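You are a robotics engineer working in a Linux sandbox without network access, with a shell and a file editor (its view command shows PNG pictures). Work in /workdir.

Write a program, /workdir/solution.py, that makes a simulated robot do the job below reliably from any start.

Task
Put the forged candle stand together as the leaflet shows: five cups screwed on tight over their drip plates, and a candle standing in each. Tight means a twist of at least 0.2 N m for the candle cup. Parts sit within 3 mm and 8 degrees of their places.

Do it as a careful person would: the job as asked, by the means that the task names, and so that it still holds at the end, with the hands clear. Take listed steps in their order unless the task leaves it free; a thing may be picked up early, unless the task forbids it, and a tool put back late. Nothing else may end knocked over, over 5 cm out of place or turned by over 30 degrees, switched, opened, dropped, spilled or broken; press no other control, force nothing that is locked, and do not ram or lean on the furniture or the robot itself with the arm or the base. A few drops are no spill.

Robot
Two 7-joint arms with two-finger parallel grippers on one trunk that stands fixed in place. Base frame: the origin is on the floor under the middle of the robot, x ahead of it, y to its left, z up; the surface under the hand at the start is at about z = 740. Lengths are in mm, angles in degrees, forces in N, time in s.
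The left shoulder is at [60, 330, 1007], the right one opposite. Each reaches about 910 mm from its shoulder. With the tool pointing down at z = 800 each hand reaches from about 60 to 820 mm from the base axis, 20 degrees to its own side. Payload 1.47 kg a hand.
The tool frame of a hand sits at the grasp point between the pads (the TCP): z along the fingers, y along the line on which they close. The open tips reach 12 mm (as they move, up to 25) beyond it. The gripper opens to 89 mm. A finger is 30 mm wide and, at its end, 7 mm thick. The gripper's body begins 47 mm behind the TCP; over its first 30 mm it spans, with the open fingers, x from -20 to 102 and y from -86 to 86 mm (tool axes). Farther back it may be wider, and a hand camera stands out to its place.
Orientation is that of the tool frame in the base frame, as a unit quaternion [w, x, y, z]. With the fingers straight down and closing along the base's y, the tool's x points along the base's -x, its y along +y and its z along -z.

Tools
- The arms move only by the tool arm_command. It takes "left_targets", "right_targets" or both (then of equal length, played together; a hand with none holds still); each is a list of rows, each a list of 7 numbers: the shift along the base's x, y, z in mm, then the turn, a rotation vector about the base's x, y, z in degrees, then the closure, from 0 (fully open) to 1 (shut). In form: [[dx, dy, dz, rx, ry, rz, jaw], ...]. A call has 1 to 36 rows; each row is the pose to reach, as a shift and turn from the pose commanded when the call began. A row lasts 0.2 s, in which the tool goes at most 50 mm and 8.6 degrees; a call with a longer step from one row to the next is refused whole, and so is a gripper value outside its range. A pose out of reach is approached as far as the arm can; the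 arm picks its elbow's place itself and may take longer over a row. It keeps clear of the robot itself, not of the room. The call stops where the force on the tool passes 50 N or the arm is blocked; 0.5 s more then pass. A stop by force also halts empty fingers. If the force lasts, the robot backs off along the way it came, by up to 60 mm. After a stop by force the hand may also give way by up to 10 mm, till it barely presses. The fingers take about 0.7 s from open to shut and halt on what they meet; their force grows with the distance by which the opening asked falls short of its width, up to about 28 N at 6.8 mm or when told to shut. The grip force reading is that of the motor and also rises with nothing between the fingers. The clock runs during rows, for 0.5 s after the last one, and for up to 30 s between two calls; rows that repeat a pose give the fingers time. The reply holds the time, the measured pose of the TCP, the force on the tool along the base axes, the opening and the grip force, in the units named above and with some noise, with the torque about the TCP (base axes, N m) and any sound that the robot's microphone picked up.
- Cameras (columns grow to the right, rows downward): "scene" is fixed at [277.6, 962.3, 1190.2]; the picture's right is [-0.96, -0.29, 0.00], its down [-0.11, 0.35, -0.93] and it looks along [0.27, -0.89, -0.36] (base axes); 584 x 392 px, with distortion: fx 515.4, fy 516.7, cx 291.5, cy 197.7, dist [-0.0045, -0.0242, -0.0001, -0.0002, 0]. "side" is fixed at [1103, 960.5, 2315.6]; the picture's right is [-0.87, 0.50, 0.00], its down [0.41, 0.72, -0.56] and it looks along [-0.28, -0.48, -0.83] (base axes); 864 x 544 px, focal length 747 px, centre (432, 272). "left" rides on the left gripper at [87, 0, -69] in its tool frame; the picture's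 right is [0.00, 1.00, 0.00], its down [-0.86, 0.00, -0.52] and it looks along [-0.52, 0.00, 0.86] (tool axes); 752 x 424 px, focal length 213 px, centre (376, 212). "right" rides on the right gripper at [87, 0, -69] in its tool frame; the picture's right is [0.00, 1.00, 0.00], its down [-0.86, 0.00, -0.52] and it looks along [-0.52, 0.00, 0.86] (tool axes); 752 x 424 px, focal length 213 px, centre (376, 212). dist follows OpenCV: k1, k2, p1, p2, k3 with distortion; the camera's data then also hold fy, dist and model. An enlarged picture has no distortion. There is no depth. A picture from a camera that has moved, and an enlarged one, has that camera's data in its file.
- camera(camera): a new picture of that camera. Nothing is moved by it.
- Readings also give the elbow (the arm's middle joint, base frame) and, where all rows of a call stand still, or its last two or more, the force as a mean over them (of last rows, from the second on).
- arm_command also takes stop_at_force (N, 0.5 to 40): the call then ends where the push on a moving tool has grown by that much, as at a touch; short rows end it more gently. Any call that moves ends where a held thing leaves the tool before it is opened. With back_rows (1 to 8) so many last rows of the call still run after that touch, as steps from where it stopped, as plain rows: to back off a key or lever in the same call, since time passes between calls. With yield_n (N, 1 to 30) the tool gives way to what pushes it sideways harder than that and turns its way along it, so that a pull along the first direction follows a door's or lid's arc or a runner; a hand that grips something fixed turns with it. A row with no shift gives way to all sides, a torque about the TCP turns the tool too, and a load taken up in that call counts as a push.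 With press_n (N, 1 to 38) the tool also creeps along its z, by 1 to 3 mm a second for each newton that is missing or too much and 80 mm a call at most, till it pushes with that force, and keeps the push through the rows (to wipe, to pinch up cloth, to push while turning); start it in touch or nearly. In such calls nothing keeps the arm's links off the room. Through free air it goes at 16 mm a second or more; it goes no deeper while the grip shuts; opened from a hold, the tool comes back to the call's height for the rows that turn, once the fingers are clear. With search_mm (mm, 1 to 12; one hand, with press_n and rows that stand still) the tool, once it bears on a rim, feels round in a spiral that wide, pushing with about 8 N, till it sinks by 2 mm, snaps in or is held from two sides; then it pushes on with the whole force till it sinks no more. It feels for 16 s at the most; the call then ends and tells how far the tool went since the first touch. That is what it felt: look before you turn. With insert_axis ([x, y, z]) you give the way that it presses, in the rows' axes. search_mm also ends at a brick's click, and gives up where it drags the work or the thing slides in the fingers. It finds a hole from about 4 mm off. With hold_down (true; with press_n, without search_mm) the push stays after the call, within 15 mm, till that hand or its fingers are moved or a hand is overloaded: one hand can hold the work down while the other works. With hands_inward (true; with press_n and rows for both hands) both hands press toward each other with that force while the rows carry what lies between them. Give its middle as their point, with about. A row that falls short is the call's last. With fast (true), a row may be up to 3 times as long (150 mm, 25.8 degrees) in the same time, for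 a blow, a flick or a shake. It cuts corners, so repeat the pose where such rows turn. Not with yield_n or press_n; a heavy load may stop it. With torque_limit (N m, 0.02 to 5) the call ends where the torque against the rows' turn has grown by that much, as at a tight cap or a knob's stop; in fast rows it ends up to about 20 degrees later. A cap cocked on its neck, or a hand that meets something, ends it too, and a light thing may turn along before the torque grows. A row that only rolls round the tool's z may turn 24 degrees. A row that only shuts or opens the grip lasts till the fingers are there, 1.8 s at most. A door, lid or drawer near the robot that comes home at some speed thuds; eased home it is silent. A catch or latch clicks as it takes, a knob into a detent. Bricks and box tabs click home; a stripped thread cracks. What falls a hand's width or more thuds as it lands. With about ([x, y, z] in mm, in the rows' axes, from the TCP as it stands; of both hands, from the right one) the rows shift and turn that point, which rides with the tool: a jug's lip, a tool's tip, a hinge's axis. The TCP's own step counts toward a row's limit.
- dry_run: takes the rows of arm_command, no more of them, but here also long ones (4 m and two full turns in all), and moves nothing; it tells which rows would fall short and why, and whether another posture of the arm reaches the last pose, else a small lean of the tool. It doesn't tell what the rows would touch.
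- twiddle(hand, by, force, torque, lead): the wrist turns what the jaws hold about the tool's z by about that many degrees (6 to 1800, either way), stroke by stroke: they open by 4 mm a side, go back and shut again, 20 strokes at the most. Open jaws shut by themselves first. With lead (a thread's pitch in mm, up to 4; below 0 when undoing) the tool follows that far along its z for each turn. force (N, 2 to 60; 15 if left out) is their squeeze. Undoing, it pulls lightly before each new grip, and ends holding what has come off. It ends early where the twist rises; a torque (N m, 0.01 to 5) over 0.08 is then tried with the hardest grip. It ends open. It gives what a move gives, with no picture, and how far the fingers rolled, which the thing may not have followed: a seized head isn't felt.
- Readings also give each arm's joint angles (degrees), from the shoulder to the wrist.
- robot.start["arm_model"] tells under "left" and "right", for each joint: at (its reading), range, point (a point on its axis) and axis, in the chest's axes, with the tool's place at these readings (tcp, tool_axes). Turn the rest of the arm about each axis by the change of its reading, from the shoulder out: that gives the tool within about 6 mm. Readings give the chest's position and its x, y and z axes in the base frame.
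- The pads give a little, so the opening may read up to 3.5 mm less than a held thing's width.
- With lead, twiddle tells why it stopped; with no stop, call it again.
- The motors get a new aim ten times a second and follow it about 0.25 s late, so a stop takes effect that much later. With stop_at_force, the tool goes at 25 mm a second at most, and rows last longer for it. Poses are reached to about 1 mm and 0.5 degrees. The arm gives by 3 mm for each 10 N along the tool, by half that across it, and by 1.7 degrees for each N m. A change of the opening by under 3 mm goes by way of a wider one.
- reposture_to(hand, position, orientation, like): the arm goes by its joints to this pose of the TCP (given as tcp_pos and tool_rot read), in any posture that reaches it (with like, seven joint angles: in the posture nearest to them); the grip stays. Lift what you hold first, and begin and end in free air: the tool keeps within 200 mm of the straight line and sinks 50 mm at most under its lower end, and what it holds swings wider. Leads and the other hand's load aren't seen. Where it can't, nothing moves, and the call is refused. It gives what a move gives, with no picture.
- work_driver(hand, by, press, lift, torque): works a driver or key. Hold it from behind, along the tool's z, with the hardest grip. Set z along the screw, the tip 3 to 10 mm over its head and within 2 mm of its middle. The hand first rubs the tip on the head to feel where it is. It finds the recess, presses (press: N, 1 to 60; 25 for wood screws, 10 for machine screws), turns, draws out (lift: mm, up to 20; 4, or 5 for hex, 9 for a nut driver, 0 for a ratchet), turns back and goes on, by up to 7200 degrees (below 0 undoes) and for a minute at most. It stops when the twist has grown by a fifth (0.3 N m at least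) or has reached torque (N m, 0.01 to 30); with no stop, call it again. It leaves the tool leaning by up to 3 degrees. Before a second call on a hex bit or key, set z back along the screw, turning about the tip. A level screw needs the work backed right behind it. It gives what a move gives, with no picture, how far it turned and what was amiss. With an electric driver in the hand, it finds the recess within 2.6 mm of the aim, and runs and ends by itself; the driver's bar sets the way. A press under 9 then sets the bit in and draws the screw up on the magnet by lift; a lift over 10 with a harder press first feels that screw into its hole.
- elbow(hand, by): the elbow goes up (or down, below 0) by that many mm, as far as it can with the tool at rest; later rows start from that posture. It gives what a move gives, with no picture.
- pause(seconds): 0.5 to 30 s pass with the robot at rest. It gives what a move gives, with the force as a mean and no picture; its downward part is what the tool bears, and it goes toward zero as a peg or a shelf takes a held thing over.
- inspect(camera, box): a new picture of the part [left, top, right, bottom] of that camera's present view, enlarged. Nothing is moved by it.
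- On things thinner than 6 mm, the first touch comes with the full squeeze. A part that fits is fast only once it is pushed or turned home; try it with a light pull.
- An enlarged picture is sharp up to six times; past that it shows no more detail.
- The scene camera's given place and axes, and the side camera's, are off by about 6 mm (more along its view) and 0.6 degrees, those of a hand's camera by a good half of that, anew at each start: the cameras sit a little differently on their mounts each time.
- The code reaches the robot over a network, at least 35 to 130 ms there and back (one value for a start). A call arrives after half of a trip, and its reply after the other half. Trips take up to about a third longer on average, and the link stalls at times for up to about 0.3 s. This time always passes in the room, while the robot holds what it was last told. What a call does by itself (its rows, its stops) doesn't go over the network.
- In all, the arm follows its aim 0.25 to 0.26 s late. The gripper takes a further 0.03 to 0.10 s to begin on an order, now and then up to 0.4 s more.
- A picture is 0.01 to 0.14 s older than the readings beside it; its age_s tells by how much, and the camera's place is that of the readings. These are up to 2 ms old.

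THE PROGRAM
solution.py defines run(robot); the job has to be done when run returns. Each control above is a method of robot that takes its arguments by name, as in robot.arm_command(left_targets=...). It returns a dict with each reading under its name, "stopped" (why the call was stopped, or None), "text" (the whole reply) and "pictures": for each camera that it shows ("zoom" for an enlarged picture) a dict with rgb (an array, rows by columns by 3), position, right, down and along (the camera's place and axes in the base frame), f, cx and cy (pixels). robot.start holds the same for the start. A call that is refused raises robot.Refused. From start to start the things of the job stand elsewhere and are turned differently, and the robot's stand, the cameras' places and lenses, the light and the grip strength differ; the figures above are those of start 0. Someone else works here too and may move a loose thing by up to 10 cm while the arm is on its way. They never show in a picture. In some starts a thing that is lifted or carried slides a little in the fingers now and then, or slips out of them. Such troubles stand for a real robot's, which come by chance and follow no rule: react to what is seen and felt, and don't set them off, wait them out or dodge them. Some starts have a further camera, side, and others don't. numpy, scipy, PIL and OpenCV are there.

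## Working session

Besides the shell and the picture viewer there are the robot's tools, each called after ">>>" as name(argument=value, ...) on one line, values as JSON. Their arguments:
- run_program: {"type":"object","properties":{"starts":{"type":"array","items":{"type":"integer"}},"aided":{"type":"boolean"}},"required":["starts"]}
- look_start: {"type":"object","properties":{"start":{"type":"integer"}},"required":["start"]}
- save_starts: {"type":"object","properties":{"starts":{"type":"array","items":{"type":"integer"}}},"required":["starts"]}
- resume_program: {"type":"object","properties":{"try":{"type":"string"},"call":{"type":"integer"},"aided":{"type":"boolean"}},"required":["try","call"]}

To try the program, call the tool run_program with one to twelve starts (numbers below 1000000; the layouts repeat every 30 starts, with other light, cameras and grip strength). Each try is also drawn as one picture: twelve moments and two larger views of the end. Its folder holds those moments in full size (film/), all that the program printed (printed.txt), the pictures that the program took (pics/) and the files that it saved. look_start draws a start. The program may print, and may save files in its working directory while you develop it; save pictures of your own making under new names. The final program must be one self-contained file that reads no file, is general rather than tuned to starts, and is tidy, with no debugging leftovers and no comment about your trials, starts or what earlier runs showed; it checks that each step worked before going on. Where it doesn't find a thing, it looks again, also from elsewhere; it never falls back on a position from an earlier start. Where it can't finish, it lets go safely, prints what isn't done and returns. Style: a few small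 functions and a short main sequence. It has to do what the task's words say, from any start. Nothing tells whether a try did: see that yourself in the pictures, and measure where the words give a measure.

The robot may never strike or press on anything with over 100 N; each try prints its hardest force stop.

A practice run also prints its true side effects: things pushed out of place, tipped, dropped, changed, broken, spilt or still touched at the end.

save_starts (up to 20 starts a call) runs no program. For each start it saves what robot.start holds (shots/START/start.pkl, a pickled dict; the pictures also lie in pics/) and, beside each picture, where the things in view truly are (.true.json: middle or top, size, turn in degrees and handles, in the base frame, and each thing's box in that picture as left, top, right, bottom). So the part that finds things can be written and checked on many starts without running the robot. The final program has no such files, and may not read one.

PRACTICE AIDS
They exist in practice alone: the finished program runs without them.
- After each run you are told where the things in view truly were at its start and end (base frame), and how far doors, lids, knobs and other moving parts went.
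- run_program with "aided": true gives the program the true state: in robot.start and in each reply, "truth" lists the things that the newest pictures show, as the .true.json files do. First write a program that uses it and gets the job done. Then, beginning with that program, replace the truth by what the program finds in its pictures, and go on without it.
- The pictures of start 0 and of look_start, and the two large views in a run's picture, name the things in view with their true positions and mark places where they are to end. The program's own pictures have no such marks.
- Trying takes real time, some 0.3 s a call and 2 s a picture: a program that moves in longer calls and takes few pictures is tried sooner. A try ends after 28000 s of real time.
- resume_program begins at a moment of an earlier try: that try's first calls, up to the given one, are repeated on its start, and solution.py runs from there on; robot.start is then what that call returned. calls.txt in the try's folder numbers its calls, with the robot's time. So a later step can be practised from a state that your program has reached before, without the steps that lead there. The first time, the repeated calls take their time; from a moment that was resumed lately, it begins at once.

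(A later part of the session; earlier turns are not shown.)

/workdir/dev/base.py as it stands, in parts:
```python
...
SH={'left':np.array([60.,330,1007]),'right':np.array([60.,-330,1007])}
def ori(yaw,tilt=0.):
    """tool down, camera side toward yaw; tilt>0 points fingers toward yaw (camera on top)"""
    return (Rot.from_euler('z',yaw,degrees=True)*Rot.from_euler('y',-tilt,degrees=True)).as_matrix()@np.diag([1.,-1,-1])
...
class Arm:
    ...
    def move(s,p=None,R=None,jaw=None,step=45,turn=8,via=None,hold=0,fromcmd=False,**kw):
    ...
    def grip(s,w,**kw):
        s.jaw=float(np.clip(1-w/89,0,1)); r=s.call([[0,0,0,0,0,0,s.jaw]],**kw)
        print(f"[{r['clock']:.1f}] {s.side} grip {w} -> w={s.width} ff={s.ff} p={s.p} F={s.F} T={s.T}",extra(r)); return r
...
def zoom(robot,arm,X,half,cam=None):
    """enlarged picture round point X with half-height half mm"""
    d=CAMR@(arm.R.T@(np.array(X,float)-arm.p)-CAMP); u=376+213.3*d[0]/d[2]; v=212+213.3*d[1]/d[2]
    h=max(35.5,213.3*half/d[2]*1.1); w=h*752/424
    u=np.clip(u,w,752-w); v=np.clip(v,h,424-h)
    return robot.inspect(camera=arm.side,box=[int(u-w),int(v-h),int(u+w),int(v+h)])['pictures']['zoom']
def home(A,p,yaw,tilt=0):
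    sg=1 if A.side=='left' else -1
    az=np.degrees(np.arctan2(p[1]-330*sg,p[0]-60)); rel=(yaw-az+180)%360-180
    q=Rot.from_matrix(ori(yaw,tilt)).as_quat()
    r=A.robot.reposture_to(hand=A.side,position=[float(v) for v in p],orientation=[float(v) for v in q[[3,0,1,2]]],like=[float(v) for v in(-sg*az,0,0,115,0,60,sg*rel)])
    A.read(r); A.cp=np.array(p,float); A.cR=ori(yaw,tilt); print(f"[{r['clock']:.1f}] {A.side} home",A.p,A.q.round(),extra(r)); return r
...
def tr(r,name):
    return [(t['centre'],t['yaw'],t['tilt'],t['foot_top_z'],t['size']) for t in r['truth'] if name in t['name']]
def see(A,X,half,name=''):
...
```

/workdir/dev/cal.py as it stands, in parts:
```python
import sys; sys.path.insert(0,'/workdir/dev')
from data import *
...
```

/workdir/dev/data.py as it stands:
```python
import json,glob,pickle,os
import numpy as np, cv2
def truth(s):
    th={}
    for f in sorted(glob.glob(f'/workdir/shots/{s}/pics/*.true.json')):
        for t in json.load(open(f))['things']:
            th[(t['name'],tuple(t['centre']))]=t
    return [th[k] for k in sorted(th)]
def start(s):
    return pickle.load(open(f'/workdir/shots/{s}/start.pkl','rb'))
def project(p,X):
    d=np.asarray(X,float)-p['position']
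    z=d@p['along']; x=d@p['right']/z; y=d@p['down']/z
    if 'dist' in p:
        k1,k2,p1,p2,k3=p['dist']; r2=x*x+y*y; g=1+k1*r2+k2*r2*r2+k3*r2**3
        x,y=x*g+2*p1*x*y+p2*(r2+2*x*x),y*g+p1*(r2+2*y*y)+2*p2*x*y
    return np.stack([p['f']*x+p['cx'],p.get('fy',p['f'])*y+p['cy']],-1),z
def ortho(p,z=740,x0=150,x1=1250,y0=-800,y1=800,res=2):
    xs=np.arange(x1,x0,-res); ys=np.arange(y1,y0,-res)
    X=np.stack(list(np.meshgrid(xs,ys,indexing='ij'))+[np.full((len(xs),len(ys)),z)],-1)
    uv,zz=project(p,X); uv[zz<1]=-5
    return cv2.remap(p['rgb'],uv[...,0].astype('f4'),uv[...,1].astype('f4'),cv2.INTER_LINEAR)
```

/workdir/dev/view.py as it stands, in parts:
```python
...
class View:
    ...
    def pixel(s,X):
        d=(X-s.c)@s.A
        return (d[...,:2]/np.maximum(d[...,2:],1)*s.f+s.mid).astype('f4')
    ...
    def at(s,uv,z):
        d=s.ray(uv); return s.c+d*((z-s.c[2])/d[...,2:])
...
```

View /tmp/m.png

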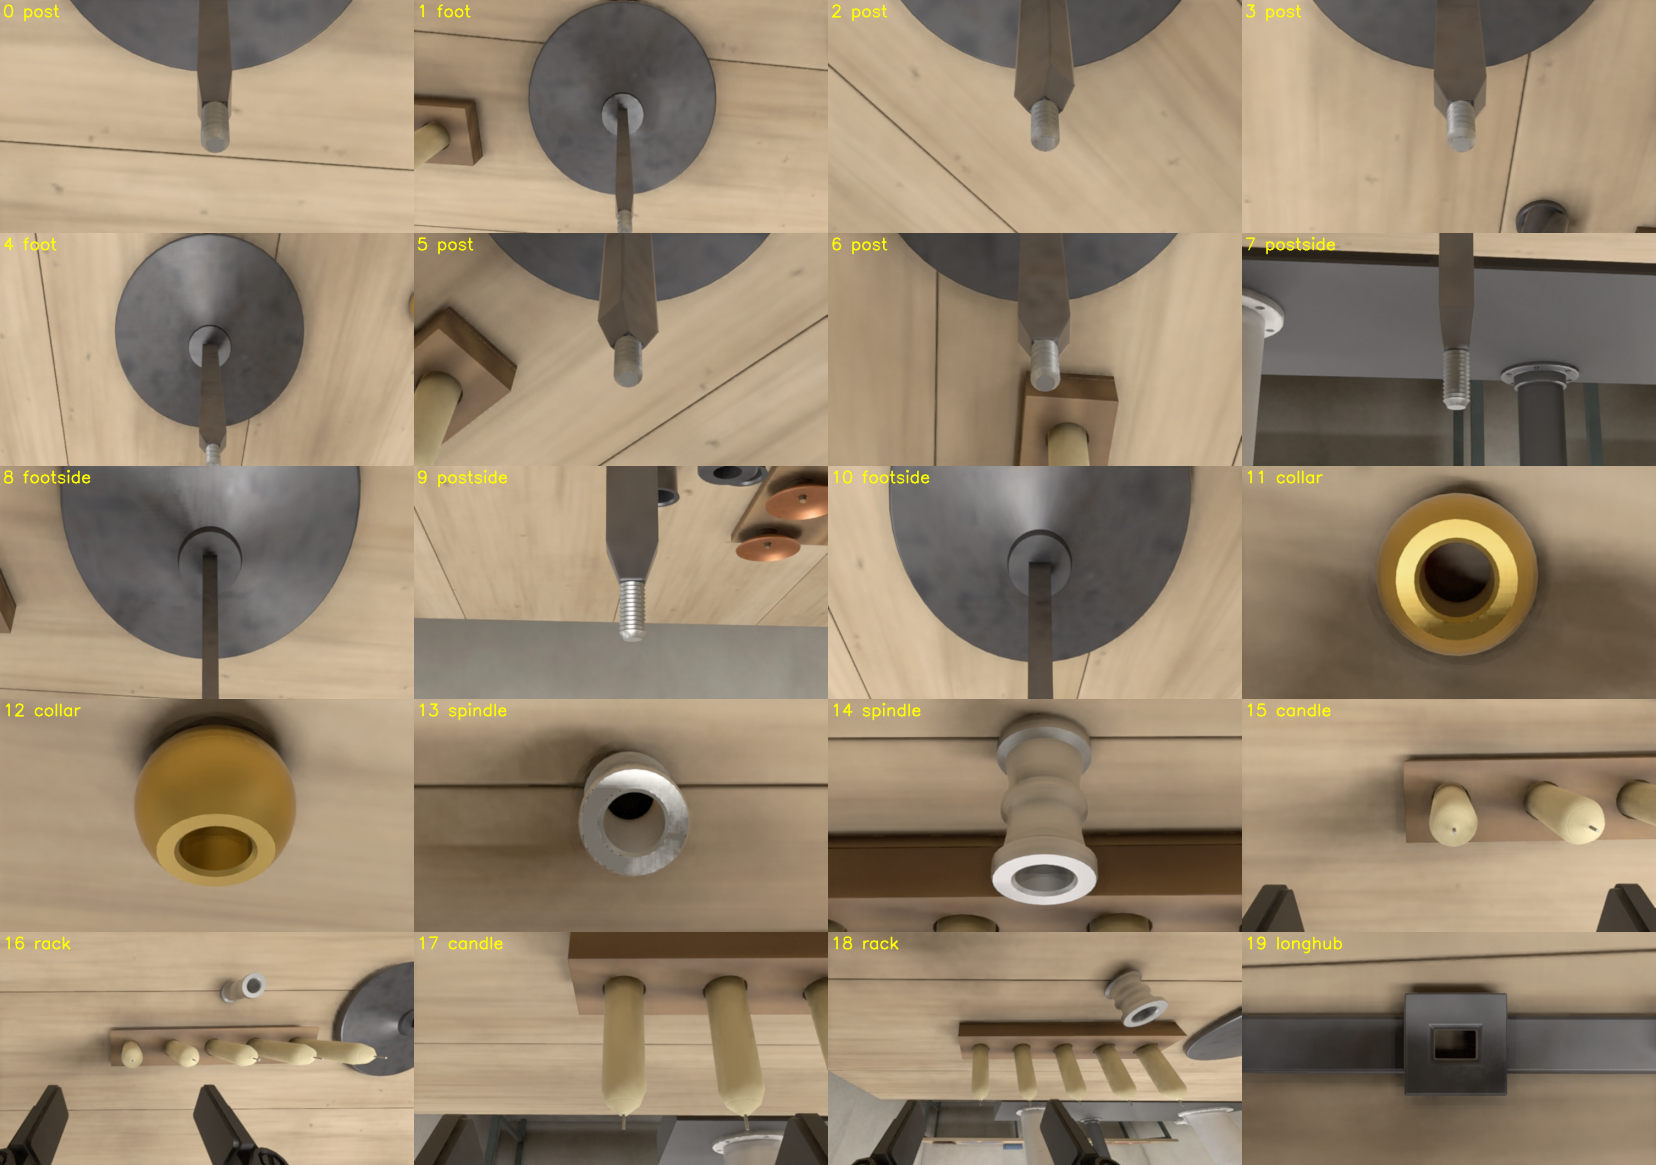

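View /tmp/m2.png

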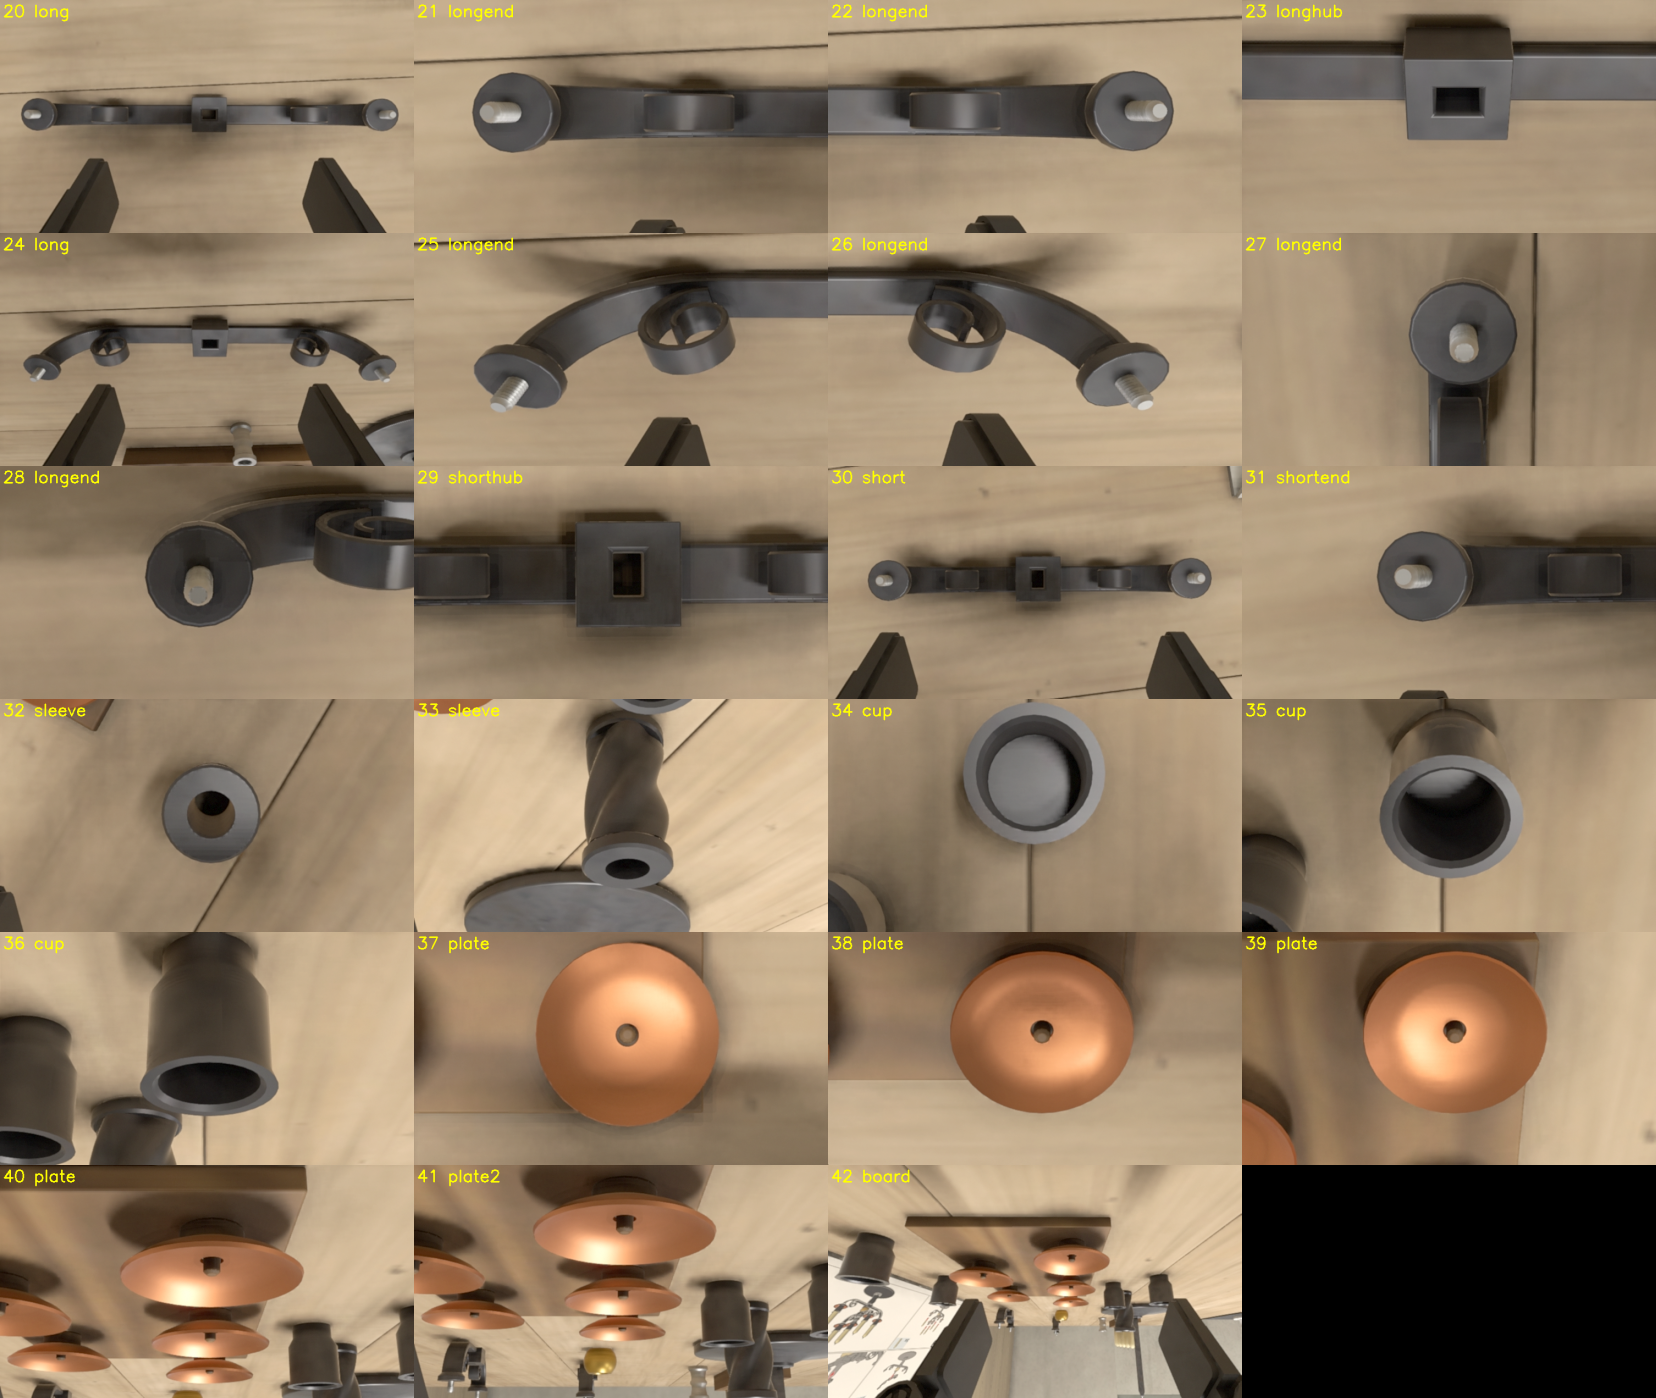

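```bash
cd /workdir; cat > dev/meas.py <<'E'
import sys; sys.path.insert(0,'/workdir/dev')
from view import *
import pickle
from scipy.optimize import minimize
from scipy.ndimage import map_coordinates
S=pickle.load(open('/workdir/runs/012_start16/survey.pkl','rb')); M=pickle.load(open('/tmp/M16.pkl','rb'))
V=[View(p,M[p['side']]) for p in S['shots']]
def side(k,xy,z0,z1,half,res,az=None):
    v=V[k]; d=np.array(xy)-v.c[:2]; d/=np.linalg.norm(d); e=np.array([d[1],-d[0],0])
    if az is not None: e=np.array([np.cos(np.radians(az)),np.sin(np.radians(az)),0])
    us=np.arange(-half,half,res); zs=np.arange(z1,z0,-res)
    X=np.array([*xy,0])+us[None,:,None]*e+zs[:,None,None]*np.array([0,0,1.])
    im=cv2.remap(v.rgb,v.pixel(X),None,cv2.INTER_CUBIC); im=(255*(im/255.)**.6).astype('u1'); o=im.copy()
    st=5 if half<60 else 10
    for z in range(int(np.ceil(z0/st)*st),int(z1)+1,st): r=int((z1-z)/res); cv2.line(o,(0,r),(5000,r),(0,255,255)); cv2.putText(im,str(z),(0,r-1),0,.35,(255,0,0))
    for u in range(-int(half//st*st),int(half),st): c=int((u+half)/res); cv2.line(o,(c,0),(c,5000),(0,255,255)); cv2.putText(im,str(abs(u)),(c,10),0,.3,(255,0,0))
    return (im*.75+o*.25).astype('u1')
def grad(v):
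    if not hasattr(v,'g'):
        l=np.log(cv2.GaussianBlur(v.rgb.astype('f4'),(0,0),1.0)+12); v.g=[cv2.Sobel(l,5,1,0)/8,cv2.Sobel(l,5,0,1)/8]
    return v.g
def cscore(v,x,y,z,r):
    t=np.linspace(0,2*np.pi,120,endpoint=False); X=np.c_[x+r*np.cos(t),y+r*np.sin(t),z+0*t]; d=(X-v.c)@v.A; uv=d[:,:2]/d[:,2:]*v.f+v.mid
    tg=np.roll(uv,-1,0)-np.roll(uv,1,0); tg/=np.linalg.norm(tg,axis=1)[:,None]
    gx,gy=grad(v); s=lambda g:np.array([map_coordinates(g[...,c],uv.T[::-1],order=1) for c in range(3)]).T
    return np.sqrt(np.linalg.norm(s(gx)*tg[:,1:]-s(gy)*tg[:,:1],axis=1)).mean()
def circle(ks,g,spread=1.,free=(0,1,2,3)):
    best=None; rng=np.random.default_rng(0); g=np.array(g,float); free=list(free)
    def full(q): p=g.copy(); p[free]=q; return p
    f=lambda q:-np.mean([cscore(V[k],*full(q)) for k in ks])
    c=sorted([(f(q),tuple(q)) for q in g[free]+rng.uniform(-1,1,(500,len(free)))*spread])[:5]
    for _,q in c:
        r=minimize(f,q,method='Nelder-Mead',options=dict(initial_simplex=np.r_[[q],q+np.eye(len(q))*.2],xatol=.01))
        if best is None or r.fun<best.fun: best=r
    return full(best.x).round(2),round(-best.fun,3),[round(cscore(V[k],*full(best.x)),2) for k in ks]
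def row(ims):
    H=max(i.shape[0] for i in ims); return np.hstack([np.pad(i,((0,H-i.shape[0]),(0,4),(0,0))) for i in ims])
E
cat > /tmp/t.py <<'E'
import sys; sys.path.insert(0,'/workdir/dev')
from meas import *
for k in (34,35,36): print(V[k].at([375,140 if k==34 else 215 if k==35 else 275],774))
a=row([side(7,(502,154),908,944,9,.06),side(9,(502,154),908,944,9,.06),side(36,(544,-114),735,785,19,.085),side(12,(678,203),732,775,20,.08)])
b=row([side(14,(545,393),735,795,16,.11),side(33,(572,-26),735,812,20,.14),side(17,(470,533),740,845,20,.19),side(40,(655,-230),738,772,30,.08)])
W=max(a.shape[1],b.shape[1]); cv2.imwrite('/tmp/m.png',np.vstack([np.pad(i,((0,4),(0,W-i.shape[1]),(0,0))) for i in(a,b)])[...,::-1])
E
python3 /tmp/t.py
```

```text
[ 545.88245493 -116.69656565  774.        ]
[ 546.28691135 -117.56074504  774.        ]
[ 546.58974056 -119.25253968  774.        ]
```

View /tmp/m.png

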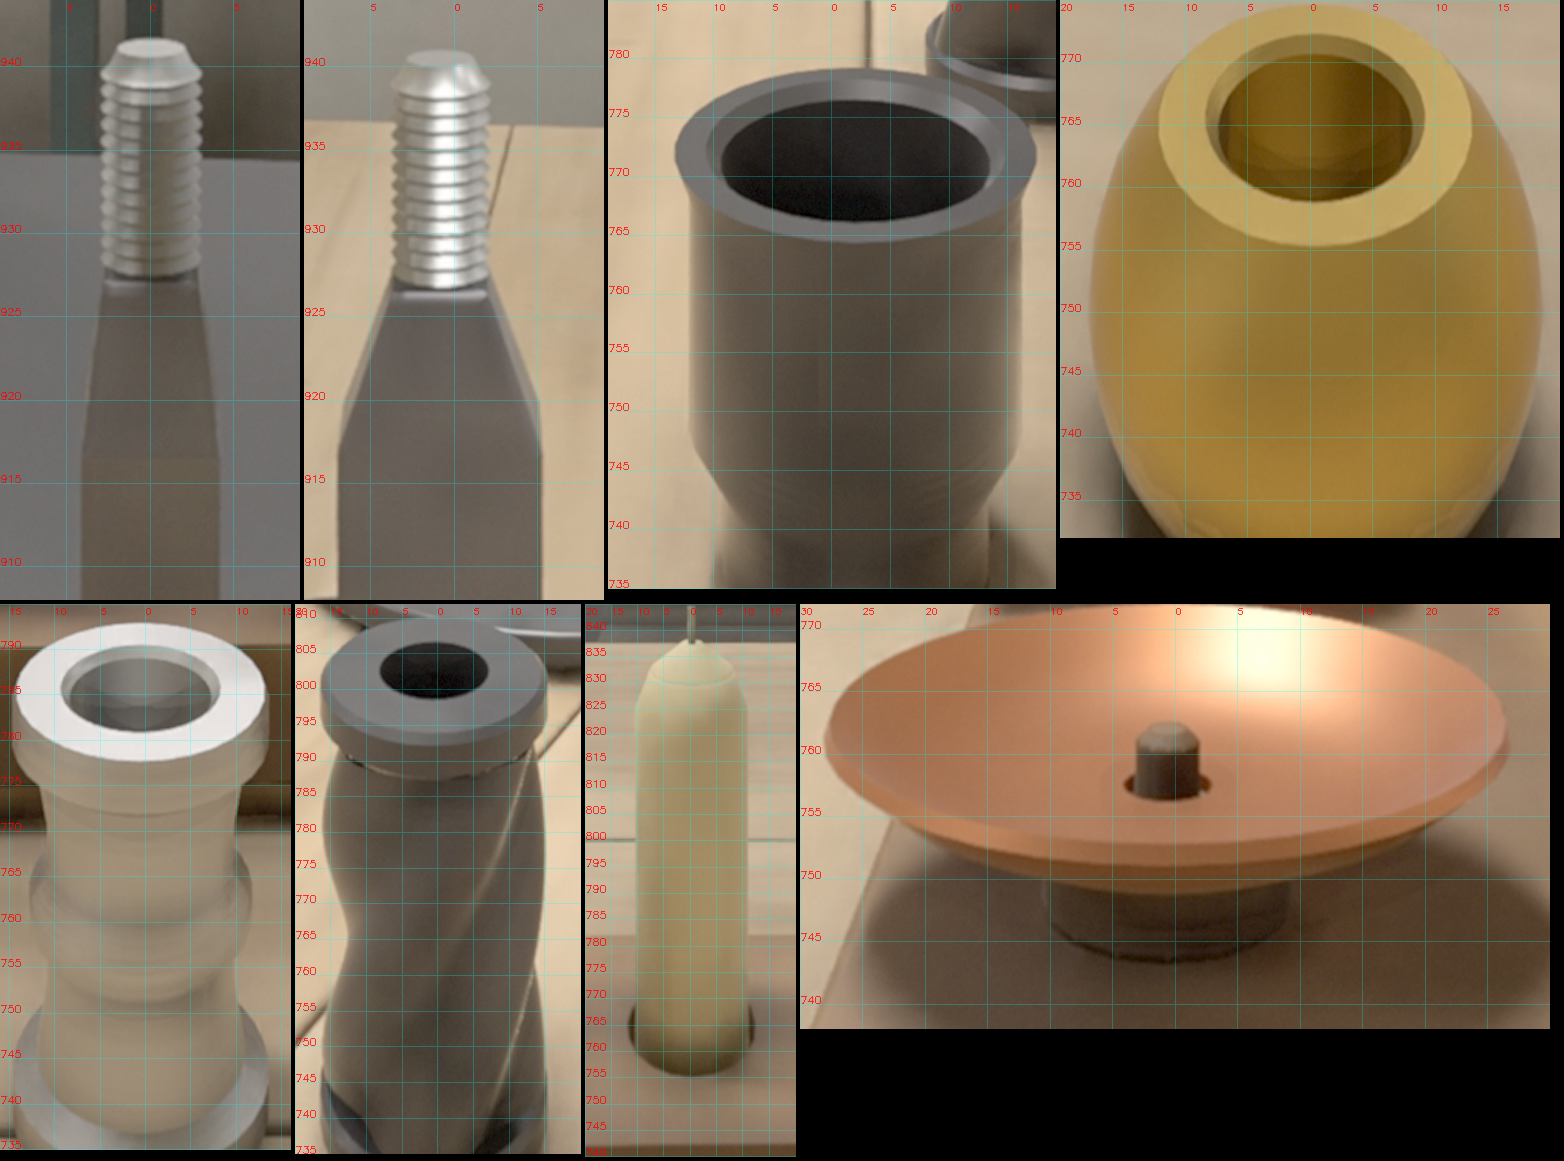

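```bash
cd /workdir; cat > /tmp/t.py <<'E'
import sys; sys.path.insert(0,'/workdir/dev')
from meas import *
from data import truth
from collections import Counter
print(Counter((t['name'],tuple(t['size'])) for s in range(40) for t in truth(s)))
print('stud top',circle([0,2,3,5,6,7,9],[502,154,940.5,2],1))
print('foot rim',circle([1,4,8,10],[502,154,746,80],3))
print('boss',circle([1,4,8,10],[502,154,764,16],2))
print('collar out',circle([11,12],[678,203,766,12.5]),'\n in',circle([11,12],[678,203,766,8.7],.6),'\n in2',circle([11,12],[678,203,765,7.6],.6),'\n eq',circle([11],[678,203,753,17],1,(0,1,3)))
print('spindle out',circle([13,14],[545,393,786,13.3]),'\n in',circle([13,14],[545,393,786,8.6],.6),'\n in2',circle([13,14],[545,393,785,7.6],.6))
print('sleeve out',circle([32,33],[572,-26,802,14.5],1.3),'\n in',circle([32,33],[572,-26,802,7.6],1))
print('cup out',circle([34,35,36],[546,-116,773,15.3],1.5),'\n in',circle([34,35,36],[546,-116,773,12.5],1),'\n in2',circle([34,35,36],[546,-116,772,11.2],1),'\n floor',circle([34,35],[546,-116,752,11],3,(2,)))
print('plate out',circle([37,38,39,40],[655,-230,763,26.5],1.5),'\n in',circle([37,38,39,40],[655,-230,757.5,3.5],1))
print('seat',circle([21,25,27,28],[709,552,785,13],2.5)); print('seat2',circle([22,26],[701,306,785,13],2.5))
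print('stud',circle([21,25,27,28],[709,552,796,2],1.5)); print('stud2',circle([22,26],[701,306,796,2],1.5))
print('sseat',circle([31,30],[829.5,287,778,13],2,(0,1,3)),circle([30],[808.5,115,778,13],2,(0,1,3)))
E
python3 /tmp/t.py
```

```text
Counter({('candle', (21.0, 21.0, 92.0)): 200, ('drip plate', (50.0, 50.0, 8.0)): 200, ('brass collar', (33.0, 33.0, 26.0)): 40, ('bright spindle', (24.0, 24.0, 46.0)): 40, ('candle stand foot', (160.0, 160.0, 201.0)): 40, ('long scrolled arm', (274.0, 30.0, 56.0)): 40, ('short scrolled arm', (200.0, 30.0, 50.0)): 40, ('twisted sleeve', (30.0, 30.0, 62.0)): 40})
stud top (array([502.38, 154.22, 941.3 ,   2.17]), np.float64(0.278), [np.float64(0.22), np.float64(0.27), np.float64(0.18), np.float64(0.25), np.float64(0.32), np.float64(0.58), np.float64(0.12)])
foot rim (array([502.41, 154.32, 749.24,  79.97]), np.float64(0.412), [np.float64(0.5), np.float64(0.51), np.float64(0.32), np.float64(0.32)])
boss (array([502.4 , 154.33, 763.21,  17.14]), np.float64(0.432), [np.float64(0.53), np.float64(0.51), np.float64(0.36), np.float64(0.33)])
collar out (array([677.95, 203.25, 766.04,  12.5 ]), np.float64(0.49), [np.float64(0.58), np.float64(0.4)]) 
 in (array([677.87, 203.2 , 766.06,   8.71]), np.float64(0.591), [np.float64(0.62), np.float64(0.56)]) 
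 in2 (array([677.87, 203.25, 765.07,   7.7 ]), np.float64(0.551), [np.float64(0.49), np.float64(0.61)]) 
 eq (array([677.73, 203.17, 753.  ,  18.24]), np.float64(0.443), [np.float64(0.44)])
spindle out (array([544.61, 392.4 , 785.81,  13.73]), np.float64(0.551), [np.float64(0.41), np.float64(0.7)]) 
 in (array([544.66, 392.34, 785.88,   8.73]), np.float64(0.455), [np.float64(0.3), np.float64(0.61)]) 
 in2 (array([544.58, 392.27, 784.95,   7.66]), np.float64(0.533), [np.float64(0.52), np.float64(0.54)])
sleeve out (array([571.07, -25.63, 801.56,  15.88]), np.float64(0.417), [np.float64(0.46), np.float64(0.37)]) 
 in (array([571.02, -25.56, 802.46,   7.54]), np.float64(0.71), [np.float64(0.6), np.float64(0.81)])
cup out (array([ 545.87, -117.27,  774.25,   14.97]), np.float64(0.38), [np.float64(0.34), np.float64(0.34), np.float64(0.46)]) 
 in (array([ 545.85, -117.29,  774.44,   12.28]), np.float64(0.52), [np.float64(0.59), np.float64(0.51), np.float64(0.45)]) 
 in2 (array([ 545.82, -117.27,  773.13,   11.09]), np.float64(0.449), [np.float64(0.33), np.float64(0.53), np.float64(0.49)]) 
 floor (array([ 546.  , -116.  ,  748.77,   11.  ]), np.float64(0.239), [np.float64(0.3), np.float64(0.18)])
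plate out (array([ 654.31, -230.34,  764.24,   26.5 ]), np.float64(0.396), [np.float64(0.34), np.float64(0.43), np.float64(0.39), np.float64(0.42)]) 
 in (array([ 654.16, -230.32,  757.83,    3.43]), np.float64(0.608), [np.float64(0.57), np.float64(0.64), np.float64(0.65), np.float64(0.57)])
seat (array([710.1 , 553.28, 786.61,  11.88]), np.float64(0.448), [np.float64(0.54), np.float64(0.31), np.float64(0.32), np.float64(0.62)])
seat2 (array([699.21, 303.34, 785.96,  11.77]), np.float64(0.531), [np.float64(0.59), np.float64(0.47)])
stud (array([710.17, 553.28, 795.09,   3.25]), np.float64(0.354), [np.float64(0.43), np.float64(0.2), np.float64(0.25), np.float64(0.54)])
stud2 (array([700.86, 301.87, 795.7 ,   0.  ]), np.float64(0.472), [np.float64(0.51), np.float64(0.44)])
sseat (array([829.61, 289.09, 778.  ,  11.98]), np.float64(0.547), [np.float64(0.55), np.float64(0.54)]) (array([808.14, 111.82, 778.  ,  11.99]), np.float64(0.56), [np.float64(0.56)])
```

```bash
cd /workdir; cat > solution.py <<'E'
import sys,os,time; sys.path.insert(0,'/workdir/dev')
from base import *
import io,contextlib
def run(robot):
  with open('log.txt','w') as f, contextlib.redirect_stdout(f):
    L=Arm(robot,'left'); R=Arm(robot,'right'); rng=np.random.default_rng(int(L.p[0]*10))
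    out={'start':robot.start['pictures']}
    def survey(key):
      o=out[key]={'left':[],'right':[]}; T={}
      for A,sg in((L,1),(R,-1)):
        A.jaw=.9; home(A,[480,480*sg,1000],90*sg,15)
        for (x,y,z,yaw,tilt) in ((480,480,1000,90,15),(700,500,1000,20,35),(760,250,1000,0,40),(620,40,1000,-40,25),(400,60,1000,-80,10),(380,330,1000,0,30)):
            A.move([x,y*sg,z],ori(yaw*sg,tilt),hold=1)
            r=robot.camera(camera=A.side); p=r['pictures'][A.side]; p['tcp']=A.p; p['R']=A.R; p['width']=A.width; o[A.side].append(p)
            for t in r['truth']: T[t['name'],tuple(t['centre'])]=t
        A.move([280,600*sg,1060],ori(50*sg))
      o['truth']=list(T.values()); return o['truth']
    try:
      home(R,[280,-600,1060],-50)
      T=survey('a'); foot=[t for t in T if 'foot' in t['name']][0]['centre']
      jobs=[]
      for name,A,z,w in(('collar',L,768,50),('spindle',L,785,45),('sleeve',L,800,46),('short',L,766,46),('long',L,766,46),('candle',L,822,45),('candle',L,822,45),('plate',R,771,66),('plate',R,771,66)):
        c=[t for t in T if t['name'].endswith(name) or t['name'].startswith(name+' s') and name!='candle']
        c=[t for t in c if np.hypot(*(t['centre']-SH[A.side])[:2])<690 and not t.get('used') and np.hypot(*np.subtract(t['centre'],foot)[:2])>130]
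        if not c: continue
        t=c[0]; t['used']=1; xy=np.array(t['centre'][:2]); az=np.degrees(np.arctan2(*(xy-SH[A.side][:2])[::-1]))
        tall=[u['centre'][:2] for u in T if u is not t and u['foot_top_z'][1]>z+20]
        yaws=[az+d for d in range(-90,91,15)] if name not in('short','long','candle') else [az+(t['yaw']-az+90+(90 if name=='candle' else 0))%180-90]
        def clear(y):
            e=np.array([np.cos(np.radians(y)),np.sin(np.radians(y))]); n=np.array([-e[1],e[0]])
            return min(np.linalg.norm(xy+q-u) for u in tall for q in(100*e,55*n,-55*n,-40*e))
        yaw=max(yaws,key=clear); print('JOB',name,xy,yaw,clear(yaw))
        if clear(yaw)<35: continue
        home(A,[*xy,1020],yaw); A.move([*xy,z+60],ori(yaw),jaw=1-w/89); A.move([*xy,z],ori(yaw),step=25); A.grip(0)
        r=A.move([*xy,1000],ori(yaw))
        if not r['stopped']:
            spot=[rng.uniform(300,520),rng.uniform(-330,0)]
            r=A.move([*spot,1000],ori(yaw-az+(-45 if A is L else 30)))
            if not r['stopped'] and np.hypot(*np.subtract(spot,foot[:2]))>170: A.move([*spot,rng.uniform(830,960)])
        print('HELD',name,A.width); A.grip(70); A.move([A.p[0],A.p[1],1020])
        A.move([280,600*(1 if A is L else -1),1060],A.R)
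      survey('b')
    finally: pickle.dump(out,open('survey.pkl','wb'))
E
```

```text
(no output)
```

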